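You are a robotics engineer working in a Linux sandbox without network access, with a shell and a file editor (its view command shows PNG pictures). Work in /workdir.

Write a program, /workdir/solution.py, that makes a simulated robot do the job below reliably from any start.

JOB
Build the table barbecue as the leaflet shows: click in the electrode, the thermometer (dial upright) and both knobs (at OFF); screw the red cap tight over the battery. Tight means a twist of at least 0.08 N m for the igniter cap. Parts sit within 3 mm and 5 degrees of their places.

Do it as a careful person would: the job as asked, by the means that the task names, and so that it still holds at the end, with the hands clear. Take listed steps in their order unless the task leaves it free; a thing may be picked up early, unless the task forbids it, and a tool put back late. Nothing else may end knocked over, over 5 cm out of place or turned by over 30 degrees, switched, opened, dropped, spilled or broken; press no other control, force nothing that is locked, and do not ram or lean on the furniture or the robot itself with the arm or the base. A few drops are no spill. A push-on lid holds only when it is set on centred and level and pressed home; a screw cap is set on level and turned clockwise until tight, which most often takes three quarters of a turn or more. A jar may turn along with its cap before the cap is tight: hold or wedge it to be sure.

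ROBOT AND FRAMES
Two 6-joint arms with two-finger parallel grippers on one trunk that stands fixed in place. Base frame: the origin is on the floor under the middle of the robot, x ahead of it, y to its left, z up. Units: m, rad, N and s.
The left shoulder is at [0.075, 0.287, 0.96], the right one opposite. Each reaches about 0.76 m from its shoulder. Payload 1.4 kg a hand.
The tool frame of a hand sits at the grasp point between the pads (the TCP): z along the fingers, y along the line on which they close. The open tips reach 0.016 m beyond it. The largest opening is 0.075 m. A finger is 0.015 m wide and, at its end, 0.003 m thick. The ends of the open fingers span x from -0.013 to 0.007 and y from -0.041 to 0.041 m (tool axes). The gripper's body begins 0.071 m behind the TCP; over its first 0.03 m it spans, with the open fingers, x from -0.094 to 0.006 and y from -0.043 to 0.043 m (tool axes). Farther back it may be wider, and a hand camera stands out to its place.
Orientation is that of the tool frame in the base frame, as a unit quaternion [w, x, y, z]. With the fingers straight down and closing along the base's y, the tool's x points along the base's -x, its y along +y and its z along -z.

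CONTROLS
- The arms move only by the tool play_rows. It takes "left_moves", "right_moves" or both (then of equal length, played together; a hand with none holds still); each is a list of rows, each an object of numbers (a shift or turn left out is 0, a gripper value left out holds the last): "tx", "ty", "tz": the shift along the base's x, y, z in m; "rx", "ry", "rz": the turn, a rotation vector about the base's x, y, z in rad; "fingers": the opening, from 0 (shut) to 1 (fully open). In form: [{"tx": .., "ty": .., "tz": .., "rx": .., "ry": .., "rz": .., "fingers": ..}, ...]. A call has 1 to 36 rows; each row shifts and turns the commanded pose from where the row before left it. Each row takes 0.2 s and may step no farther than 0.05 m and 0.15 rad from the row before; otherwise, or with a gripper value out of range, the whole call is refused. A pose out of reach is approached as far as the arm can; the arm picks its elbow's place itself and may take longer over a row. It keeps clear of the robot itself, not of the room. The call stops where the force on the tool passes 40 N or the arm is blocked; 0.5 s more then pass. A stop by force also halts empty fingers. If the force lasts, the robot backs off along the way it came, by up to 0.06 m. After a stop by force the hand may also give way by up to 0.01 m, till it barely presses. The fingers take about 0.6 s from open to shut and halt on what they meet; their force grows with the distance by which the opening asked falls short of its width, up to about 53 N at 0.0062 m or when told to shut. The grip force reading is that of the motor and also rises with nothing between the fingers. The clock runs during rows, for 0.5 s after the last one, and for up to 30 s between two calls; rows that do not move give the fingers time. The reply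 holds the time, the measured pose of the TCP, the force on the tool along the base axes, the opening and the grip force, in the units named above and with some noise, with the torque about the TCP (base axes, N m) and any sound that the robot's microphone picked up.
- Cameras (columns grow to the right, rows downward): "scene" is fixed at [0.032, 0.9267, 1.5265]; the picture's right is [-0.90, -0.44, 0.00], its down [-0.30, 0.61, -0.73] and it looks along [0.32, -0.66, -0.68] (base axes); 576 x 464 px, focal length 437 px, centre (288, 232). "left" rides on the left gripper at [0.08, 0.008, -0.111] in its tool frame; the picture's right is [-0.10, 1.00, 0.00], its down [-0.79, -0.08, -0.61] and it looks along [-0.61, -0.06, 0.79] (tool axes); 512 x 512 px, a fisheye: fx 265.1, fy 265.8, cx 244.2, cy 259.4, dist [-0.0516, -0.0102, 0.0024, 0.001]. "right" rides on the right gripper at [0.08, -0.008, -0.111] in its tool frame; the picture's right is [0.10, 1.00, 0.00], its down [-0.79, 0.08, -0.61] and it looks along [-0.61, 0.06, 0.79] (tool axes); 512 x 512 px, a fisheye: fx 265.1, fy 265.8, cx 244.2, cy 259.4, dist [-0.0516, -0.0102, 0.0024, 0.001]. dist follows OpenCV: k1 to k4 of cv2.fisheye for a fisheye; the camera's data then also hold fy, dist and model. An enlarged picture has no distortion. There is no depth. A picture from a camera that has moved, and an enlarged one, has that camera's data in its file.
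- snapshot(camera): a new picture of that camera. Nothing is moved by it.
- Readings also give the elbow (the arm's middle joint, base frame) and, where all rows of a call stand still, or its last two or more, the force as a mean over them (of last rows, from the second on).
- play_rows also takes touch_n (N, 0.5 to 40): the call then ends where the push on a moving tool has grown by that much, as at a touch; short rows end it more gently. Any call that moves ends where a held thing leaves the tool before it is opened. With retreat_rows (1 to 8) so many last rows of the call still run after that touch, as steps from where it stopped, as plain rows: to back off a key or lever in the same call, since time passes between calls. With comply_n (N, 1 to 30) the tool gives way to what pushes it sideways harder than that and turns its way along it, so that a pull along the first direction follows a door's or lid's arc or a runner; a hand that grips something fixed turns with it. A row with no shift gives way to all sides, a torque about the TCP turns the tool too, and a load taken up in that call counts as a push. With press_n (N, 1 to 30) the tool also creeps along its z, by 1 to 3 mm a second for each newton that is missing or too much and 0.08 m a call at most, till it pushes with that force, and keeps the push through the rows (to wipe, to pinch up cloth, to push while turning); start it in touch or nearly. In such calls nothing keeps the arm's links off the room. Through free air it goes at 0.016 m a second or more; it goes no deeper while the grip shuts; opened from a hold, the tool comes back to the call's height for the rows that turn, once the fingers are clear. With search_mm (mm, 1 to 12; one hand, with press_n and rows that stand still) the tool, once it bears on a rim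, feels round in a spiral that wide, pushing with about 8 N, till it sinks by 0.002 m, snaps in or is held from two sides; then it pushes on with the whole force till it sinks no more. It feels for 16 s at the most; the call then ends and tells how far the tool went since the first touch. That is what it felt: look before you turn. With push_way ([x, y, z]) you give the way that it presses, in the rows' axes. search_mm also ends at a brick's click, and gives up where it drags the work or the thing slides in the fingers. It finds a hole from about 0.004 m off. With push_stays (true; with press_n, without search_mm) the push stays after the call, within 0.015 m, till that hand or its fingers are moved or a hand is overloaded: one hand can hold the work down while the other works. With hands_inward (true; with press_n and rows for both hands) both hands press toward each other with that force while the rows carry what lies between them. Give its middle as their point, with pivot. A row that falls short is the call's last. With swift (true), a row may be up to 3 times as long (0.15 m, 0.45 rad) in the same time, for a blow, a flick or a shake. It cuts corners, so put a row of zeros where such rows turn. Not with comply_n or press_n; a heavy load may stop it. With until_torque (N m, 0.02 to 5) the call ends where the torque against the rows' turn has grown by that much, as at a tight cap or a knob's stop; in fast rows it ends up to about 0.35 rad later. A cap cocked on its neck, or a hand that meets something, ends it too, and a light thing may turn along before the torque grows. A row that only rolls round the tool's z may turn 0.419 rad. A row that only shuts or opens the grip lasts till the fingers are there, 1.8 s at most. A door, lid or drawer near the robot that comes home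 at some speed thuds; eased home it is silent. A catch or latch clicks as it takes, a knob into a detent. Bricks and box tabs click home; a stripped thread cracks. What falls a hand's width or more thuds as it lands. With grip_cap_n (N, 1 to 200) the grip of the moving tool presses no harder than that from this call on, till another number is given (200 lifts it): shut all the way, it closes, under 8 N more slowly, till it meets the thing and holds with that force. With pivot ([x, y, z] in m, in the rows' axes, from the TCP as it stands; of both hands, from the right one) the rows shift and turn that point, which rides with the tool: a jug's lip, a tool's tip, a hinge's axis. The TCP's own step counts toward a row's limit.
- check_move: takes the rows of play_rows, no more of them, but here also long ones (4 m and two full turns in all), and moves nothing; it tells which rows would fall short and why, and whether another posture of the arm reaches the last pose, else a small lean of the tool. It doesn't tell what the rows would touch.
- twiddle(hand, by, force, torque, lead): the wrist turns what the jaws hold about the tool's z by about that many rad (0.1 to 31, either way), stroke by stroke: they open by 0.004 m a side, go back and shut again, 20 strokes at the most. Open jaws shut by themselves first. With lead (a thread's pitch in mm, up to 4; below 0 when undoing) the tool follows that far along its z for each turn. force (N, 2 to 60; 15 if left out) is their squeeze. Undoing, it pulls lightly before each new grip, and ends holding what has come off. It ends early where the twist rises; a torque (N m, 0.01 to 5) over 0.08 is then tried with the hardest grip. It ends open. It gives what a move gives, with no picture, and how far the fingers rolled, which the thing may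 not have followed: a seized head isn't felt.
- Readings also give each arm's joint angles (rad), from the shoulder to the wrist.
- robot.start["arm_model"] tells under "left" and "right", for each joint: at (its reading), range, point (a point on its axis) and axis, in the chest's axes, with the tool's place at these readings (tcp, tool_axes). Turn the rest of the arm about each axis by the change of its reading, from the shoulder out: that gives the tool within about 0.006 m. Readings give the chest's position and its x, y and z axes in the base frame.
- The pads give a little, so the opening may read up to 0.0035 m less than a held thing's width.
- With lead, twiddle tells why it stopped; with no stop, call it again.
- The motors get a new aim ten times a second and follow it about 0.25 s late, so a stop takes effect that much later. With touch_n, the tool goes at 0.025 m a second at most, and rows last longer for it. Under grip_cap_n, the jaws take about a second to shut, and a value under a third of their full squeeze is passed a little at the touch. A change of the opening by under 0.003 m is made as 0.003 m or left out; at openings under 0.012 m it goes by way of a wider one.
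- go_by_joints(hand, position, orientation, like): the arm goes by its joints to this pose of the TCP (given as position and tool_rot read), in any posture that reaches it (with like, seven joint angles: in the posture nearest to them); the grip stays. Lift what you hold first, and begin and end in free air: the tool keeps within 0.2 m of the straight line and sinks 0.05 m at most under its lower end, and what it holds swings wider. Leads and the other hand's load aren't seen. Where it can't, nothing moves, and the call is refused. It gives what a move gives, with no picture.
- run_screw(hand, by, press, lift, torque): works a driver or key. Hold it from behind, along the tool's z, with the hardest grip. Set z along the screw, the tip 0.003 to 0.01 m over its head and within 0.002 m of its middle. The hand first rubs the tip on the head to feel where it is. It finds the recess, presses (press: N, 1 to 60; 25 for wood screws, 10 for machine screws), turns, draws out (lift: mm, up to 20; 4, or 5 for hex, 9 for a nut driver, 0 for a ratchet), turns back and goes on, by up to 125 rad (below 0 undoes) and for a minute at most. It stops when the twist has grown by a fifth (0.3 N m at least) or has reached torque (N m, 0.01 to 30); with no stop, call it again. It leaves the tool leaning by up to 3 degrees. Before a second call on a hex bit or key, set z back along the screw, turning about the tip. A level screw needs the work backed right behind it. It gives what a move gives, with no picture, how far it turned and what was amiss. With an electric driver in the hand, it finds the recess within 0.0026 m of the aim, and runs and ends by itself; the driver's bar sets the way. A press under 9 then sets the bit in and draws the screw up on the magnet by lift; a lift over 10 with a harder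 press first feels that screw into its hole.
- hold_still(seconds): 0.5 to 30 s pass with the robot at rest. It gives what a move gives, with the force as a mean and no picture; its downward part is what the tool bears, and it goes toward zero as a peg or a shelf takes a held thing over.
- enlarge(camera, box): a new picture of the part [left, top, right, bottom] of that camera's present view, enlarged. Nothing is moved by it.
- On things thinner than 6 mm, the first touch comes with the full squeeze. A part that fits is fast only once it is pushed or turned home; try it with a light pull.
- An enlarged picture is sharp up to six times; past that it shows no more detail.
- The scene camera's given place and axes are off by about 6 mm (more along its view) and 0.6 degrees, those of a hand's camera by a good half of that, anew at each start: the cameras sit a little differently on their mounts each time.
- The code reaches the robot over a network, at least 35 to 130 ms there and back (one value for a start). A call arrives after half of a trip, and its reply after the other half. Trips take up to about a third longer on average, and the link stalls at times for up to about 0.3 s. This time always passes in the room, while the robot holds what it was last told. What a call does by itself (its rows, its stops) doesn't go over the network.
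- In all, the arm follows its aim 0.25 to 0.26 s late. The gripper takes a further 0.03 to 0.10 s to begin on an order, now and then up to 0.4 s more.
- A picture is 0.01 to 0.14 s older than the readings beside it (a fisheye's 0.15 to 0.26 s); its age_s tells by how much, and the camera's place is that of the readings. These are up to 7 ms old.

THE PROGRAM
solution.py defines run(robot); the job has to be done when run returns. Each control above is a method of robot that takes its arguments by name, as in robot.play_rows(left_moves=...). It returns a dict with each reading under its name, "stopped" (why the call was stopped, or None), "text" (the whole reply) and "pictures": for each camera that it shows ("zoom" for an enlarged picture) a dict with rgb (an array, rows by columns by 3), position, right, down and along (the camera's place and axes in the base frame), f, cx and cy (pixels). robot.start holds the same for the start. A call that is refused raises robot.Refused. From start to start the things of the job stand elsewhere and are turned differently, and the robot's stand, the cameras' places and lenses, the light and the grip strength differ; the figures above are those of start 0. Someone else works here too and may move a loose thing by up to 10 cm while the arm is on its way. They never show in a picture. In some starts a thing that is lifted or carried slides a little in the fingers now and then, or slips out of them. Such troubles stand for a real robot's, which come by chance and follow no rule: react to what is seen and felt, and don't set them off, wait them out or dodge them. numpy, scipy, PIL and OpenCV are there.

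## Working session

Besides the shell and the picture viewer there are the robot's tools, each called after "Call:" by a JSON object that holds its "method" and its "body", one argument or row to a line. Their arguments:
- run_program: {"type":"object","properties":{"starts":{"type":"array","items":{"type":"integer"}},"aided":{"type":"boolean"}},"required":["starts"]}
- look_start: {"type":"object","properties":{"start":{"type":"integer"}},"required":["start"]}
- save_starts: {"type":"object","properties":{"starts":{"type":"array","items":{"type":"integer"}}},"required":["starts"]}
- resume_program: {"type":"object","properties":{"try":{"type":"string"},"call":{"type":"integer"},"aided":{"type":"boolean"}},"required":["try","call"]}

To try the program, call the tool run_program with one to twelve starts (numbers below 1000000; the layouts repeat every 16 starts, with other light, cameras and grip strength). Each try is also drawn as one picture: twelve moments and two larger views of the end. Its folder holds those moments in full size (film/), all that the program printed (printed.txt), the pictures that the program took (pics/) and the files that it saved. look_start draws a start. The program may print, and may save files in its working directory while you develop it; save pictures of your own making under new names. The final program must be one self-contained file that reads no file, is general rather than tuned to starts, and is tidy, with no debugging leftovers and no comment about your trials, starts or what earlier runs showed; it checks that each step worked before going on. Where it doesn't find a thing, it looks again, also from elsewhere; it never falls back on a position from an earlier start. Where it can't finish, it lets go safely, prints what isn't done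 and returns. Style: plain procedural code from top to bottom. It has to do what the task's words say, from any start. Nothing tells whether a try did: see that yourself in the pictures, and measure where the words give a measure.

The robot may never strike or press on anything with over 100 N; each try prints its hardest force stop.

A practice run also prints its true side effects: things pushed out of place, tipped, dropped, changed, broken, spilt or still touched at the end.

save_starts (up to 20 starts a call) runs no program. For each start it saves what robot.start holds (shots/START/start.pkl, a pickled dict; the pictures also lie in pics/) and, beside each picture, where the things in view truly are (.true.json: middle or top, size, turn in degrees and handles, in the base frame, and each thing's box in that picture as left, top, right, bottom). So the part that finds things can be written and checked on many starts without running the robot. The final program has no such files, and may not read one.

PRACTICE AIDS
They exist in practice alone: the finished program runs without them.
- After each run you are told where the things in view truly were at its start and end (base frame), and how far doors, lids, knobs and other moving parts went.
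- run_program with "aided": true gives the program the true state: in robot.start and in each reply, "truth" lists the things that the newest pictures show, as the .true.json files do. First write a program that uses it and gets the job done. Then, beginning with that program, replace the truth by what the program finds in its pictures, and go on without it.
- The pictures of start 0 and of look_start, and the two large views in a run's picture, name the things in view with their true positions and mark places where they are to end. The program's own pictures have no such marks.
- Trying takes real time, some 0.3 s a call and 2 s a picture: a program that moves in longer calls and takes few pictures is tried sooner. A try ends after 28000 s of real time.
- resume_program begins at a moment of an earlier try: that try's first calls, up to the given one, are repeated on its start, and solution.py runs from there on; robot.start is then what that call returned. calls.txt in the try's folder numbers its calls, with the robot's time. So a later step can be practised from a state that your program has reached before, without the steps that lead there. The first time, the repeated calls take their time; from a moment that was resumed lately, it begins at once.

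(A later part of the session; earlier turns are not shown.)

```bash
cd /workdir; ls; wc -l src/*.py
```

```text
bak
build.py
dev
lg
mont.py
pics
runs
shots
solution.py
src
start0
v
   108 src/a_base.py
   110 src/b_mesh.py
   245 src/c_models.py
   192 src/d_fit.py
    85 src/e_arm.py
   225 src/f_world.py
   275 src/g_motion.py
   164 src/h_sight.py
   389 src/i_find.py
   109 src/i_gone.py
   288 src/j_plan.py
   297 src/k_handle.py
    98 src/l_turn.py
   215 src/m_job.py
  2800 total
```

```bash
cd /workdir; cat src/a_base.py src/j_plan.py src/m_job.py
```

```text
"""Builds the table barbecue with two soft arms, guided by the hand cameras."""
import functools
import itertools

import cv2
import numpy as np
from scipy.spatial import ConvexHull, cKDTree
from scipy.spatial.transform import Rotation

cv2.setNumThreads(1)
MM = 0.001
DEG = np.pi / 180
UP = np.array([0.0, 0.0, 1.0])

# ---------------------------------------------------------------- poses


def rot_x(a):
    c, s = np.cos(a), np.sin(a)
    return np.array([[1, 0, 0], [0, c, -s], [0, s, c]])


def rot_y(a):
    c, s = np.cos(a), np.sin(a)
    return np.array([[c, 0, s], [0, 1, 0], [-s, 0, c]])


def rot_z(a):
    c, s = np.cos(a), np.sin(a)
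    return np.array([[c, -s, 0], [s, c, 0], [0, 0, 1]])


def rot(vector):
    return cv2.Rodrigues(np.asarray(vector, float))[0]


def rotvec(R):
    return Rotation.from_matrix(R).as_rotvec()


def pose(R=np.eye(3), p=(0, 0, 0)):
    T = np.eye(4)
    T[:3, :3] = R
    T[:3, 3] = p
    return T


def shift(x, y, z):
    return pose(p=(x, y, z))


def spin(a):
    return pose(rot_z(a))


def raised(T, height):
    return shift(0, 0, height) @ T


def inverse(T):
    return np.linalg.inv(T)


def carry(T, points):
    """Points moved by a pose, or by each of a stack of poses."""
    moved = np.atleast_2d(points) @ np.swapaxes(T[..., :3, :3], -1, -2) + T[..., None, :3, 3]
    return moved if np.ndim(points) > 1 else moved[..., 0, :]


def nudge(T, step):
    """T shifted by step[:3] and turned by step[3:] about its origin, both in the outer axes."""
    return pose(rot(step[3:]) @ T[:3, :3], T[:3, 3] + step[:3])


def step_to(A, B):
    """The step for which nudge(A, step) is B."""
    return np.r_[B[:3, 3] - A[:3, 3], rotvec(B[:3, :3] @ A[:3, :3].T)]


def skew(v):
    return np.array([[0, -v[2], v[1]], [v[2], 0, -v[0]], [-v[1], v[0], 0]])


def norm(v):
    return np.linalg.norm(v, axis=-1)


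def unit(v):
    return v / (norm(v)[..., None] + 1e-12)


def wrap(a):
    return (a + np.pi) % (2 * np.pi) - np.pi


def yaw_of(T):
    return np.arctan2(T[1, 0] - T[0, 1], T[0, 0] + T[1, 1])


def tilt_of(T):
    return np.arccos(np.clip(T[..., 2, 2], -1, 1))


def pointing(yaw, pitch=0.0):
    """The tool's axes with the fingers down and the camera at the back of this heading, tipped ahead by pitch."""
    return rot_z(yaw) @ rot_y(-pitch) @ np.diag([-1.0, 1.0, -1.0])


# ---------------------------------------------------------------- choosing hands and grips

NEVER = 1e3
REGRIP = 2.0
CHANCE = np.random.default_rng(0)


def seating(places, gate, home, twist, press=0, drop=0, rolls=(), narrows=()):
    """Where a part goes in its host's frame (mm); the height over that at which it is lined up and the height under
    which it has found its way in; how exactly it has to be turned; the force that clicks it home; how far it falls when
    it is let go, and by how much it may be rolled then; the heights of narrow places on its way down."""
    return dict(seats=[shift(*np.array(place) * MM) for place in places], gate=gate * MM, home=home * MM,
                twist=twist * DEG, press=press, drop=drop * MM, rolls=np.array(rolls) * DEG, narrows=np.array(narrows) * MM)


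SEATS = {
    "electrode": seating([(-52, 0, 39.3)], 13.5, 5.5, 3, press=20),
    "cup": seating([(0, 1.1, 29.5)], 12, 4, 0.7),
    "burner": seating([(80, 0, 41), (-80, 0, 41)], 14, 4, 0.5, rolls=(-10, -7, 7, 10), narrows=[36]),
    "tent": seating([(0, 0, 72), (80, 0, 72), (-80, 0, 72)], 29, 4, 0.5, rolls=(-10, -7, 7, 10)),
    "grate": seating([(-63, 0, 97.5), (63, 0, 97.5)], 24, 4, 0.4),
    "knob": seating([(-80, -122, 95.5), (80, -122, 95.5)], 17.5, 7, 0.8, press=20),
    "battery": seating([(0, -122, 60)], 38.5, 22, 3, drop=5),
    "cap": seating([(0, -122, 95)], 21, 8, 3),
    "hood": seating([(0, 0, 108)], 15, 4, 0.5),
    "thermometer": seating([(0, -38, 45)], 28, 20, 1, press=20),
}


def rule_of(name):
    return SEATS[NODES[name]["kind"]]


def host_of(name):
    return "hood" if name == "thermometer" else "firebox"


def alike(facts, T):
    """The poses in which a thing has the same shape as in T; a round thing on its side keeps its y axis level."""
    if facts["turns"] == ROUND and abs(T[2, 2]) < 0.9:
        level = np.arctan2(T[2, 1], T[2, 0])
        return np.array([T @ spin(level), T @ spin(level + np.pi)])
    return np.array([T @ spin(2 * np.pi * k / facts["turns"]) for k in range(facts["turns"])])


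def standing(name):
    """A thing's pose, raised if it is believed to reach into the table."""
    return raised(where(name), max(table_height() - carry(where(name), kind_of(name)["shell"]["dots"])[:, 2].min(), 0))


def lift_at(T):
    """How far a thing at this pose is raised straight up before it travels."""
    x, y, z = carry(inverse(where("firebox")), T[:3, 3])
    if abs(x) > 0.13 or abs(y) > 0.085:
        return 0.03
    return max(0.13 + 0.03 * (tilt_of(T) > 0.2) - z, 0.035 * (z > 0.12), 0.02)


def reach_costs(tools, lift):
    """For each hand, what it costs to hold its tool at each of these poses and lifted from it."""
    costs = []
    for hand in HANDS:
        low, high = joints_for(hand, tools), joints_for(hand, raised(tools, lift))
        room = np.minimum(arm_room(hand, low), arm_room(hand, high))
        cost = np.where(room > 0.05 - 0.03 * RIG["daring"], (np.maximum(0.25 - room, 0) / 0.14) ** 2, NEVER)
        fine = cost < NEVER
        if fine.any():
            dots = forearm_points(hand, high[fine])
            cost[fine] += crowding(clearance(dots, room_bodies(), 0.05) - 0.012, 0.03)
            cost[fine] += 3 * (clearance(dots[:, :3] + 0.1 * UP, room_bodies()) < 0.005)
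        costs.append(cost)
    return np.array(costs)


def crowding(room, plenty):
    return np.where(room > (0.6 - 2 * RIG["daring"]) * MM, 3 * (np.maximum(plenty - room, 0) / plenty) ** 2, NEVER)


def hand_crowding(tools, gap, bodies):
    """What it costs to have the hand at these poses, or a little over them, among these bodies."""
    dots = hand_at(gap)["shell"]["dots"]
    steps = np.array([tools, raised(tools, 0.012)])
    tips = dots[:, 2] > -0.03
    return (crowding(clearance(carry(steps, dots[tips]), bodies, 4 * MM).min(0), 4 * MM)
            + crowding(clearance(carry(steps, dots[~tips]), bodies, 10 * MM).min(0) - MM, 9 * MM))


def hold_costs(ways, widths, poses, bodies=None):
    """What it costs each hand to hold a thing in each way at each pose; without bodies, only the table is minded."""
    tools, floor = poses[None] @ ways[:, None], min(table_height(), poses[0, 2, 3])
    costs = np.zeros((2,) + tools.shape[:2])
    for width in np.unique(widths):
        same = widths == width
        hull = hand_at(width + 7 * MM)["hull"]
        heights = tools[same][..., 2, :3] @ hull.T + tools[same][..., 2, 3:] - floor
        costs[:, same] = np.where(heights.min(-1) > (0.5 - 3 * RIG["daring"]) * MM,
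                                  crowding(heights[..., hull[:, 2] < -0.03].min(-1) - MM, 9 * MM), NEVER)
        worth = same[:, None] & (costs[0] < NEVER)
        costs[:, worth] += reach_costs(tools[worth], lift_at(poses[0]))
        worth &= costs.min(0) < NEVER
        if bodies is not None and worth.any():
            costs[:, worth] += hand_crowding(tools[worth], width + 7 * MM, bodies)
    return costs


def resting(name):
    """The attitudes in which a thing is set down on the table, at every heading, each with its price."""
    facts = kind_of(name)
    return [(spin(yaw) @ rest, 0.0) for rest in facts["rests"] if rest[2, 2] > -0.9
            for yaw in np.arange(0, 360 / facts["turns"] if rest[2, 2] > 0.9 else 360, 15) * DEG]


def releases(name, way, width):
    """The attitudes in which a thing that is held in this way can be let go just over the table, the best first; the
    price counts how far it has to tip and to fall before it rests."""
    facts = kind_of(name)
    leans = np.radians(list(itertools.product(range(-90, 91, 10), range(-60, 61, 10))))
    tools = np.array([pose(rot_x(roll) @ pointing(0, pitch)) for pitch, roll in leans])
    poses = tools @ inverse(way)
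    dots = carry(poses, facts["shell"]["dots"])
    lowest = dots[..., 2].min(1)
    floor = np.minimum(lowest, carry(tools, hand_at(width + 0.02)["hull"])[..., 2].min(1) - 4 * MM)
    tip = np.min([abs(tilt_of(poses) - tilt_of(rest)) for rest in facts["rests"] if rest[2, 2] > -0.9], 0)
    prices = 4 * tip ** 2 + 150 * (lowest - floor) + 0.5 * norm(leans) ** 2
    return [(shift(*-dots[k].mean(0)[:2], -floor[k]) @ poses[k], prices[k]) for k in prices.argsort()]


def spare_spots(name, attitudes, most=6, apart=0.045):
    """Free poses where a thing can be set down in these attitudes, as (host, pose in it, price)."""
    grid = np.array([(x, y, 0) for x in np.arange(0.24, 0.56, 0.025) for y in np.arange(-0.22, 0.6, 0.025)])
    grid = grid[within_table(grid) > 0.01]
    favourite = (0.4, 0.5, 0) if name == "hood" else (0.36, 0, 0)
    bodies, spots, dots = obstacles(name), [], kind_of(name)["shell"]["dots"][::3]
    for attitude, extra in attitudes:
        poses = np.array([shift(*point) @ attitude for point in grid])
        points = carry(where("table") @ poses, dots)
        plenty = 0.07 if extra else 0.04
        room = np.minimum(clearance(points, bodies, plenty), within_table(points).min(1) + 0.025 * (not extra))
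        price = extra + 2 * (1 - room / plenty) ** 2 + (norm(grid - favourite) / 0.25) ** 2 + NEVER * (room < 0.01)
        for _ in range(most):
            best = price.argmin()
            if price[best] < NEVER:
                spots.append(("table", poses[best], price[best]))
            price = np.where(norm(grid - grid[best]) < apart, NEVER, price)
    if name == "electrode":
        spots += [("firebox", shift(x * MM, -0.13, 0.095), 0.0) for x in (-108, -45, 45, 108)]
    return spots


def seat_stop(name, seat, ways, widths, bodies):
    """The poses in which a part can be let go at its seat, and what it costs to hold it there in each way."""
    facts, rule, host = kind_of(name), rule_of(name), host_of(name)
    poses = alike(facts, raised(seat, rule["drop"]))
    costs = hold_costs(ways, widths, where(host) @ poses, bodies)
    for roll in rule["rolls"] if costs.min() > 2 * REGRIP else ():
        rolled = alike(facts, raised(seat @ pose(rot_y(roll)), facts["shell"]["high"][0] * abs(roll)))
        poses = np.vstack([poses, rolled])
        costs = np.dstack([costs, hold_costs(ways, widths, where(host) @ rolled, bodies) + (roll / 0.1) ** 2])
    if name == "cap":
        costs[:, tilt_of(ways) < np.pi - 4 * DEG] = NEVER
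    if name == "thermometer":
        slant = np.arccos(unit(carry(ways, ARMS["left"]["mount"][:3, 3]) - 0.036 * UP)[:, 2])
        costs += np.minimum((np.maximum(slant - 66 * DEG, 0) / (4 * DEG)) ** 2, 20)[:, None]
    return dict(host=host, poses=poses, costs=costs, price=0.0, exact=True)


def present_way(name):
    """The way in which a thing is held, drawn back a little: it may drop that far when it is let go."""
    return inverse(NODES[name]["T"])[None] @ shift(0, 0, -3 * MM)


def plan_move(name, seat):
    """Chooses the hand, the way to hold the thing and where to take it: to its seat, or to a spot for a new grip."""
    facts, held, bodies = kind_of(name), holder_of(name), obstacles(name)
    ways, points, widths, own = facts["tools"], facts["points"], facts["widths"], facts["costs"] + facts["shunned"]
    if held:
        node = NODES[name]
        ways, points = np.vstack([ways, present_way(name)]), np.vstack([points, node["point"]])
        widths, own = np.r_[widths, node["width"]], np.c_[own, [NEVER, NEVER]]
        starts, first = standing(name)[None], np.full((2, len(ways), 1), NEVER)
        first[HANDS.index(held), -1] = 0
    else:
        starts = alike(facts, standing(name))
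        first = hold_costs(ways, widths, starts, bodies) + own[..., None]
    stops = [seat_stop(name, seat, ways, widths, bodies)]

    def best_way():
        """The cheapest chain of grips: its cost, its first hand and way, and its stops."""
        at = np.array([stop["costs"].min(2).ravel() for stop in stops])
        onward = np.r_[0, np.full(len(stops) - 1, NEVER)]
        for _ in range(2 * (len(stops) > 1)):
            leaving = at + own.ravel() + (at + onward[:, None]).min(0)
            onward[1:] = leaving.min(1)[1:] + [stop["price"] + REGRIP for stop in stops[1:]]
        total = at + onward[:, None] + first.min(2).ravel()
        stop, grip = np.unravel_index(total.argmin(), total.shape)
        chain = [stop]
        while chain[-1] and len(chain) < 3:
            chain.append((at + onward[:, None])[:, leaving[chain[-1]].argmin()].argmin())
        return total.min(), divmod(grip, len(ways)), [stops[k] for k in chain]

    cost, (side, way), chain = best_way()
    if cost > REGRIP + 1 and first.min() < NEVER and stops[0]["costs"].min() < NEVER:
        for host, T, price in spare_spots(name, resting(name)):
            poses = alike(facts, T)
            stops.append(dict(host=host, poses=poses, costs=hold_costs(ways, widths, where(host) @ poses), price=price,
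                              exact=False))
        for _ in range(80):
            cost, (side, way), chain = best_way()
            if cost >= NEVER or all(stop["exact"] for stop in chain):
                break
            for stop in chain:
                if not stop["exact"]:
                    stop.update(exact=True, costs=hold_costs(ways, widths, where(stop["host"]) @ stop["poses"], bodies))
    turns, seated = inverse(standing(name)) @ starts, chain[0] is stops[0]
    ends = chain[0]["poses"][None] @ inverse(turns)[:, None]
    pairs = first[side, way][:, None] + chain[0]["costs"][side, way]
    if seated and name == "thermometer":
        pairs += 2 * np.arccos(np.clip(ends[..., 0, 0], -1, 1)) ** 0.5
    start, end = np.unravel_index(pairs.argmin(), pairs.shape)
    return dict(hand=HANDS[side], tool=turns[start] @ ways[way], point=carry(turns[start], points[way]), width=widths[way],
                way=way, cost=cost, cramped=first.min(), host=chain[0]["host"], pose=ends[start, end], seated=seated)


def plan_rest(name):
    """The host and the pose in it of the handiest free spot for a held thing; the one that it came from may do.

    Where the grip does not allow it to be set down squarely, it is to be let go askew."""
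    node, side = NODES[name], HANDS.index(holder_of(name))
    way, width = present_way(name), np.array([node["width"]])
    turns = [spin(a) for a in np.linspace(0, 2 * np.pi, kind_of(name)["turns"], False)]
    for squarely in (True, False):
        if squarely:
            spots = [(host, T @ turn, price) for host, T, price in spare_spots(name, resting(name), 40, 0.02) for turn in turns]
            spots += node["origin"]
        else:
            spots = spare_spots(name, [(spin(yaw) @ T, price + 1) for T, price in releases(name, way[0], node["width"])[:20]
                                       for yaw in np.arange(0, 360, 30) * DEG], 8)
        poses = np.array([where(host) @ T for host, T, _ in spots] + [np.eye(4)])
        prices = np.array([price for _, _, price in spots] + [NEVER])
        some = np.argsort(hold_costs(way, width, poses)[side, 0] + prices)[:400]
        costs = hold_costs(way, width, poses[some], obstacles(name))[side, 0] + prices[some]
        if costs.min() < NEVER:
            return spots[some[costs.argmin()]][:2]
    raise Trouble("there is no place to set it down")


def plan_fetch(name):
    """A pinch on a thing that lies askew, from which it can be let go as nearly upright as may be."""
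    R, ways = where(name)[:3, :3], []
    across = [UP] if abs(R[2, 2]) < 0.97 else [rot_z(a)[0] for a in np.arange(0, 180, 30) * DEG]
    for points, axis, width, overlap in PINCHES.get(NODES[name]["kind"], ()):
        for jaws in unit(np.cross(R[:, 2], across)) if axis is None else [R[:, axis]] * (abs(R[2, axis]) < 0.8):
            up = unit(UP - jaws[2] * jaws)
            frame = pose(R.T @ np.c_[np.cross(jaws, up), jaws, up])
            ways += [(shift(*np.array(point) * MM) @ frame @ tool, np.array(point) * MM, gap, cost) for point, extra in points
                     for tool, _, gap, cost in grips([((0, 0, 0), extra)], ALONG, range(-40, 51, 10), overlap, width)]
    if not ways:
        return dict(cost=NEVER)
    tools, points, widths, own = map(np.array, zip(*ways))
    costs = hold_costs(tools, widths, standing(name)[None], obstacles(name))[..., 0] + own + 0.7 * CHANCE.random(len(own))
    for way in np.flatnonzero(costs.min(0) < NEVER):
        costs[:, way] += releases(name, tools[way], widths[way])[0][1]
    side, way = np.unravel_index(costs.argmin(), costs.shape)
    return dict(hand=HANDS[side], tool=tools[way], point=points[way], width=widths[way], cost=costs.min())


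def plan_push(name):
    """How the shut fingers, leaning over a thing, can slide it sideways to where it is easier to take."""
    facts, bodies, best = kind_of(name), obstacles(name), dict(cost=NEVER)
    beside = [((-facts["shell"]["high"][0] / MM - 11, 0, 6), 0)]
    ways, _, widths, own = map(np.array, zip(*[way for lean in (15, 25) for way in grips(beside, ACROSS, LEANS, 4, -7, -lean)]))
    for side, far in itertools.product((0, np.pi), (0.015, 0.025)):
        start = where(name) @ spin(side)
        end, turn = start @ shift(far + 0.006, 0, 0), spin(side)
        after = end @ shift(-0.006, 0, 0) @ turn
        dots = carry(after, facts["shell"]["dots"])
        if clearance(dots, bodies) > 0.004 and within_table(dots).min() > 0:
            costs = (hold_costs(ways, widths, start[None], bodies + [(facts["shell"], where(name))])
                     + hold_costs(ways, widths, end[None], bodies))[..., 0] / 2 + own
            cost = 0.2 * costs.min() + 20 * far + (hold_costs(facts["tools"], facts["widths"], alike(facts, after), bodies)
                                                   + facts["costs"][:, None]).min()
            if costs.min() < NEVER / 2 and cost < best["cost"]:
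                hand, way = np.unravel_index(costs.argmin(), costs.shape)
                best = dict(cost=cost, hand=HANDS[hand], tools=[turn @ shift(x, 0, 0) @ ways[way] for x in (0, far + 0.006)],
                            move=turn @ shift(far, 0, 0) @ turn)
    return best


# ---------------------------------------------------------------- the job

ATTEMPTS = 7
STARTED = ("cap", "thermometer")
IN_SEAT = doubt(0.7, 0.4, 0.5, 0.6)


def seat_miss(name, seat):
    """How far a part is from its seat, as a share of the 3 mm and 5 degrees that are allowed."""
    facts, T = kind_of(name), inverse(where(host_of(name))) @ where(name)
    middle = (facts["shell"]["low"] + facts["shell"]["high"]) / 2 * UP
    turned_by = min(norm(step_to(S, T)[3:]) for S in alike(facts, seat))
    return max(norm(carry(T, middle) - carry(seat, middle)) / (3 * MM),
               (tilt_of(T) if facts["turns"] == ROUND else turned_by) / (5 * DEG))


def check_seated(name, hand):
    """Looks at a part that was let go at its seat, and at its fellows; one that does not sit right has to be done again."""
    lens = picture(hand)
    take_bearings(lens)
    seen = [observe(name, lens, tries=10), look_closely(name, hand)]
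    if not any(seen) and observe(name, lens, boldness=2, tries=12, least=0.3) is False:
        lose(name)
        raise Trouble("it is not where it was put")
    for fellow in things(NODES[name]["kind"]):
        if NODES[fellow]["seat"] is not None and share_in_view(fellow, lens) > 0.4 and observe(fellow, lens):
            if seat_miss(fellow, NODES[fellow]["seat"]) > 1:
                NODES[fellow]["seat"] = None
    if NODES[name]["seat"] is None:
        raise Trouble("it does not sit right")


def make_fast(name, seat, release):
    """Turns and presses home the held part, which stands in its seat, and lets go; tells whether it is done.

    The cap and the thermometer are left standing where one grip is not enough or something goes wrong."""
    hand, host = holder_of(name), host_of(name)
    try:
        done = name != "thermometer" or set_upright(name, seat)
        if done and rule_of(name)["press"]:
            press_home(name, seat)
        if name == "cap":
            screw_tight(name, release)
    except Trouble:
        if name in STARTED and name in things():
            let_go(name, hand, host, 7 * MM)
        raise
    let_go(name, hand, host, 7 * MM)
    if done:
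        rest = min(alike(kind_of(name), seat), key=lambda T: norm(step_to(T, seat if name in STARTED else release)[3:]))
        set_node(name, host, rest, IN_SEAT, wander=3 * SEATED, seat=seat)
        RIG["daring"] = 0.0
    if rule_of(name)["press"] or name == "cap":
        look_at(name, hand)
    else:
        check_seated(name, hand)
    return done


def started(name, seat):
    """Whether a part that is not to be pulled out again stands in its seat already."""
    if name not in STARTED or NODES[name]["parent"] != host_of(name):
        return False
    error = seat_error(name, seat)
    return norm(error[:2]) < 4 * MM and error[2] < 17 * MM and tilt_of(where(name)) < 12 * DEG


def pick_up(name, seat):
    """Takes a loose part, or pushes it aside or rights it first; returns the plan if it holds the part now."""
    plan = plan_move(name, seat)
    if name in FALLEN:
        fetch = plan_fetch(name)
        if fetch["cost"] + 4 < min(plan["cramped"] + NEVER * (plan["cost"] >= NEVER), NEVER):
            if take(name, fetch):
                set_down(name, *plan_rest(name))
            return None
    elif plan["cramped"] > 3.5 and NODES[name]["parent"] == "table":
        push = plan_push(name)
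        if push["cost"] < plan["cramped"] - 1.5:
            return push_aside(name, push)
    if plan["cost"] >= NEVER:
        RIG["daring"] = min(RIG["daring"] + 0.35, 1)
        scan_from(HANDS[int(middle_of(name)[1] < -0.03)], middle_of(name), CHANCE.uniform(-0.6, 0.6))
        raise Trouble("there is no way to hold it")
    RIG["grip"] = plan
    if not take(name, plan):
        return None
    if plan["seated"] and NODES[name]["kind"] in MARKS:
        find_marks(name, plan["hand"])
        return plan_move(name, seat)
    return plan


def fit_part(name, seat):
    """Brings one part to its seat, by way of a push or a new grip where that is needed, unless it has to be sought."""
    for _ in range(9):
        if name not in things():
            return
        if started(name, seat):
            RIG["grip"] = plan = plan_turn(name, seat)
            if plan["cost"] >= NEVER:
                raise Trouble("there is no way to turn it")
            if grasp(name, plan) and make_fast(name, seat, seat):
                return
            continue
        plan = plan_move(name, seat) if holder_of(name) else pick_up(name, seat)
        if not plan:
            continue
        if plan["cost"] >= NEVER:
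            set_down(name, *plan_rest(name))
        elif plan["seated"]:
            feed_in(name, plan["pose"])
            if make_fast(name, seat, plan["pose"]):
                return
        else:
            set_down(name, plan["host"], plan["pose"])
    raise Trouble("no grip brings it to its seat")


def choose_part(kind_name, seat):
    """The part for a seat: one that is under way already, or else the handiest."""
    def loose():
        return [name for name in things(kind_name) if NODES[name]["seat"] is None]

    if LOST or not loose() or not things("firebox"):
        search(["firebox"] + names_of(kind_name) * (not loose()))
    if not loose() or not things("firebox"):
        raise Trouble("it is not to be found")
    names = [name for name in loose() if NODES[name]["parent"] != "table" or name in FALLEN] or loose()
    return names[0] if len(names) == 1 else min(names, key=lambda name: plan_move(name, seat)["cost"])


def back_off(hand):
    """Opens a hand that holds nothing, and lifts it clear of what is near."""
    if not load_of(hand):
        set_fingers(hand, ARMS[hand]["gap"] + 0.008)
    for _ in range(5):
        above = raised(where(hand), 0.02)
        dots = arm_dots(hand, [true_joints(hand)])
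        if dots[0, :, 2].min() > table_height() + 0.14 or not arm_room(hand, joints_for(hand, above)) > 0.02:
            return
        if clearance(dots + 0.02 * UP, room_bodies())[0] < 0.01 or glide(hand, above, 0.2, wait=0):
            return


def recover(kind_name, attempt):
    """After a mishap the grip that was tried is shunned, and the robot backs off and takes its bearings anew."""
    plan = RIG.pop("grip", None)
    if plan:
        facts = KINDS[kind_name]
        near = np.array([norm(step_to(T, facts["tools"][plan["way"]]) * (9, 9, 9, 1, 1, 1)) < 0.15 for T in facts["tools"]])
        facts["shunned"][HANDS.index(plan["hand"]), near] += 1.0
    hand = max(HANDS, key=lambda hand: norm(where(hand)[:3, 3] - PARKED[hand][:3, 3]))
    back_off(hand)
    if not LOST and things("firebox") and load_of(hand) != "hood":
        scan_from(hand, middle_of("firebox"), 0.3 * attempt * (-1) ** attempt)
    if load_of(hand) and (attempt % 2 or NODES[load_of(hand)]["astray"]):
        set_down(load_of(hand), *plan_rest(load_of(hand)))


def open_seats():
    """The seats that are still empty, in the leaflet's order; of those for one kind, the far ones come first."""
    ahead = where("firebox")[0, :3] if "firebox" in NODES else np.zeros(3)
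    return [(kind_name, seat) for kind_name, rule in SEATS.items()
            for seat in sorted(rule["seats"], key=lambda seat: -round(ahead[0]) * seat[0, 3])
            if not any(np.array_equal(NODES[name]["seat"], seat) for name in things(kind_name))]


def assemble():
    """Fills seat after seat; a mishap is followed by a new attempt, till one kind of part has had too many."""
    mishaps = dict.fromkeys(SEATS, 0)
    for _ in range(60):
        if not open_seats():
            return
        kind_name, seat = open_seats()[0]
        try:
            fit_part(choose_part(kind_name, seat), seat)
            RIG.pop("grip", None)
        except Trouble as trouble:
            print(f"{kind_name}: {trouble}")
            try:
                recover(kind_name, mishaps[kind_name])
            except Trouble as further:
                print(f"{kind_name}: {further}")
            mishaps[kind_name] += 1
            if mishaps[kind_name] >= ATTEMPTS + len(SEATS[kind_name]["seats"]):
                return


def clear_hands():
    for hand in sorted(HANDS, key=lambda hand: -norm(where(hand)[:3, 3] - PARKED[hand][:3, 3])):
        for step in (back_off, lambda hand: load_of(hand) and set_down(load_of(hand), *plan_rest(load_of(hand))),
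                     lambda hand: travel(hand, PARKED[hand], False)):
            try:
                step(hand)
            except Trouble as trouble:
                print(f"{hand} hand: {trouble}")


def run(robot):
    RIG["robot"] = robot
    describe_kinds()
    begin_belief(robot.start)
    for hand in HANDS:
        find_own_fingers(hand, dict(ARMS[hand]["lens"], hand=hand))
    try:
        find_stand()
        survey((0, 0.5, -0.5), set(missing()) - {"rack"})
        RIG["surveyed"] = True
        assemble()
    except Trouble as trouble:
        print(trouble)
    clear_hands()
    undone = [kind_name for kind_name, _ in open_seats()]
    print("Not done: " + ", ".join(undone) if undone else "The barbecue is built.")
```

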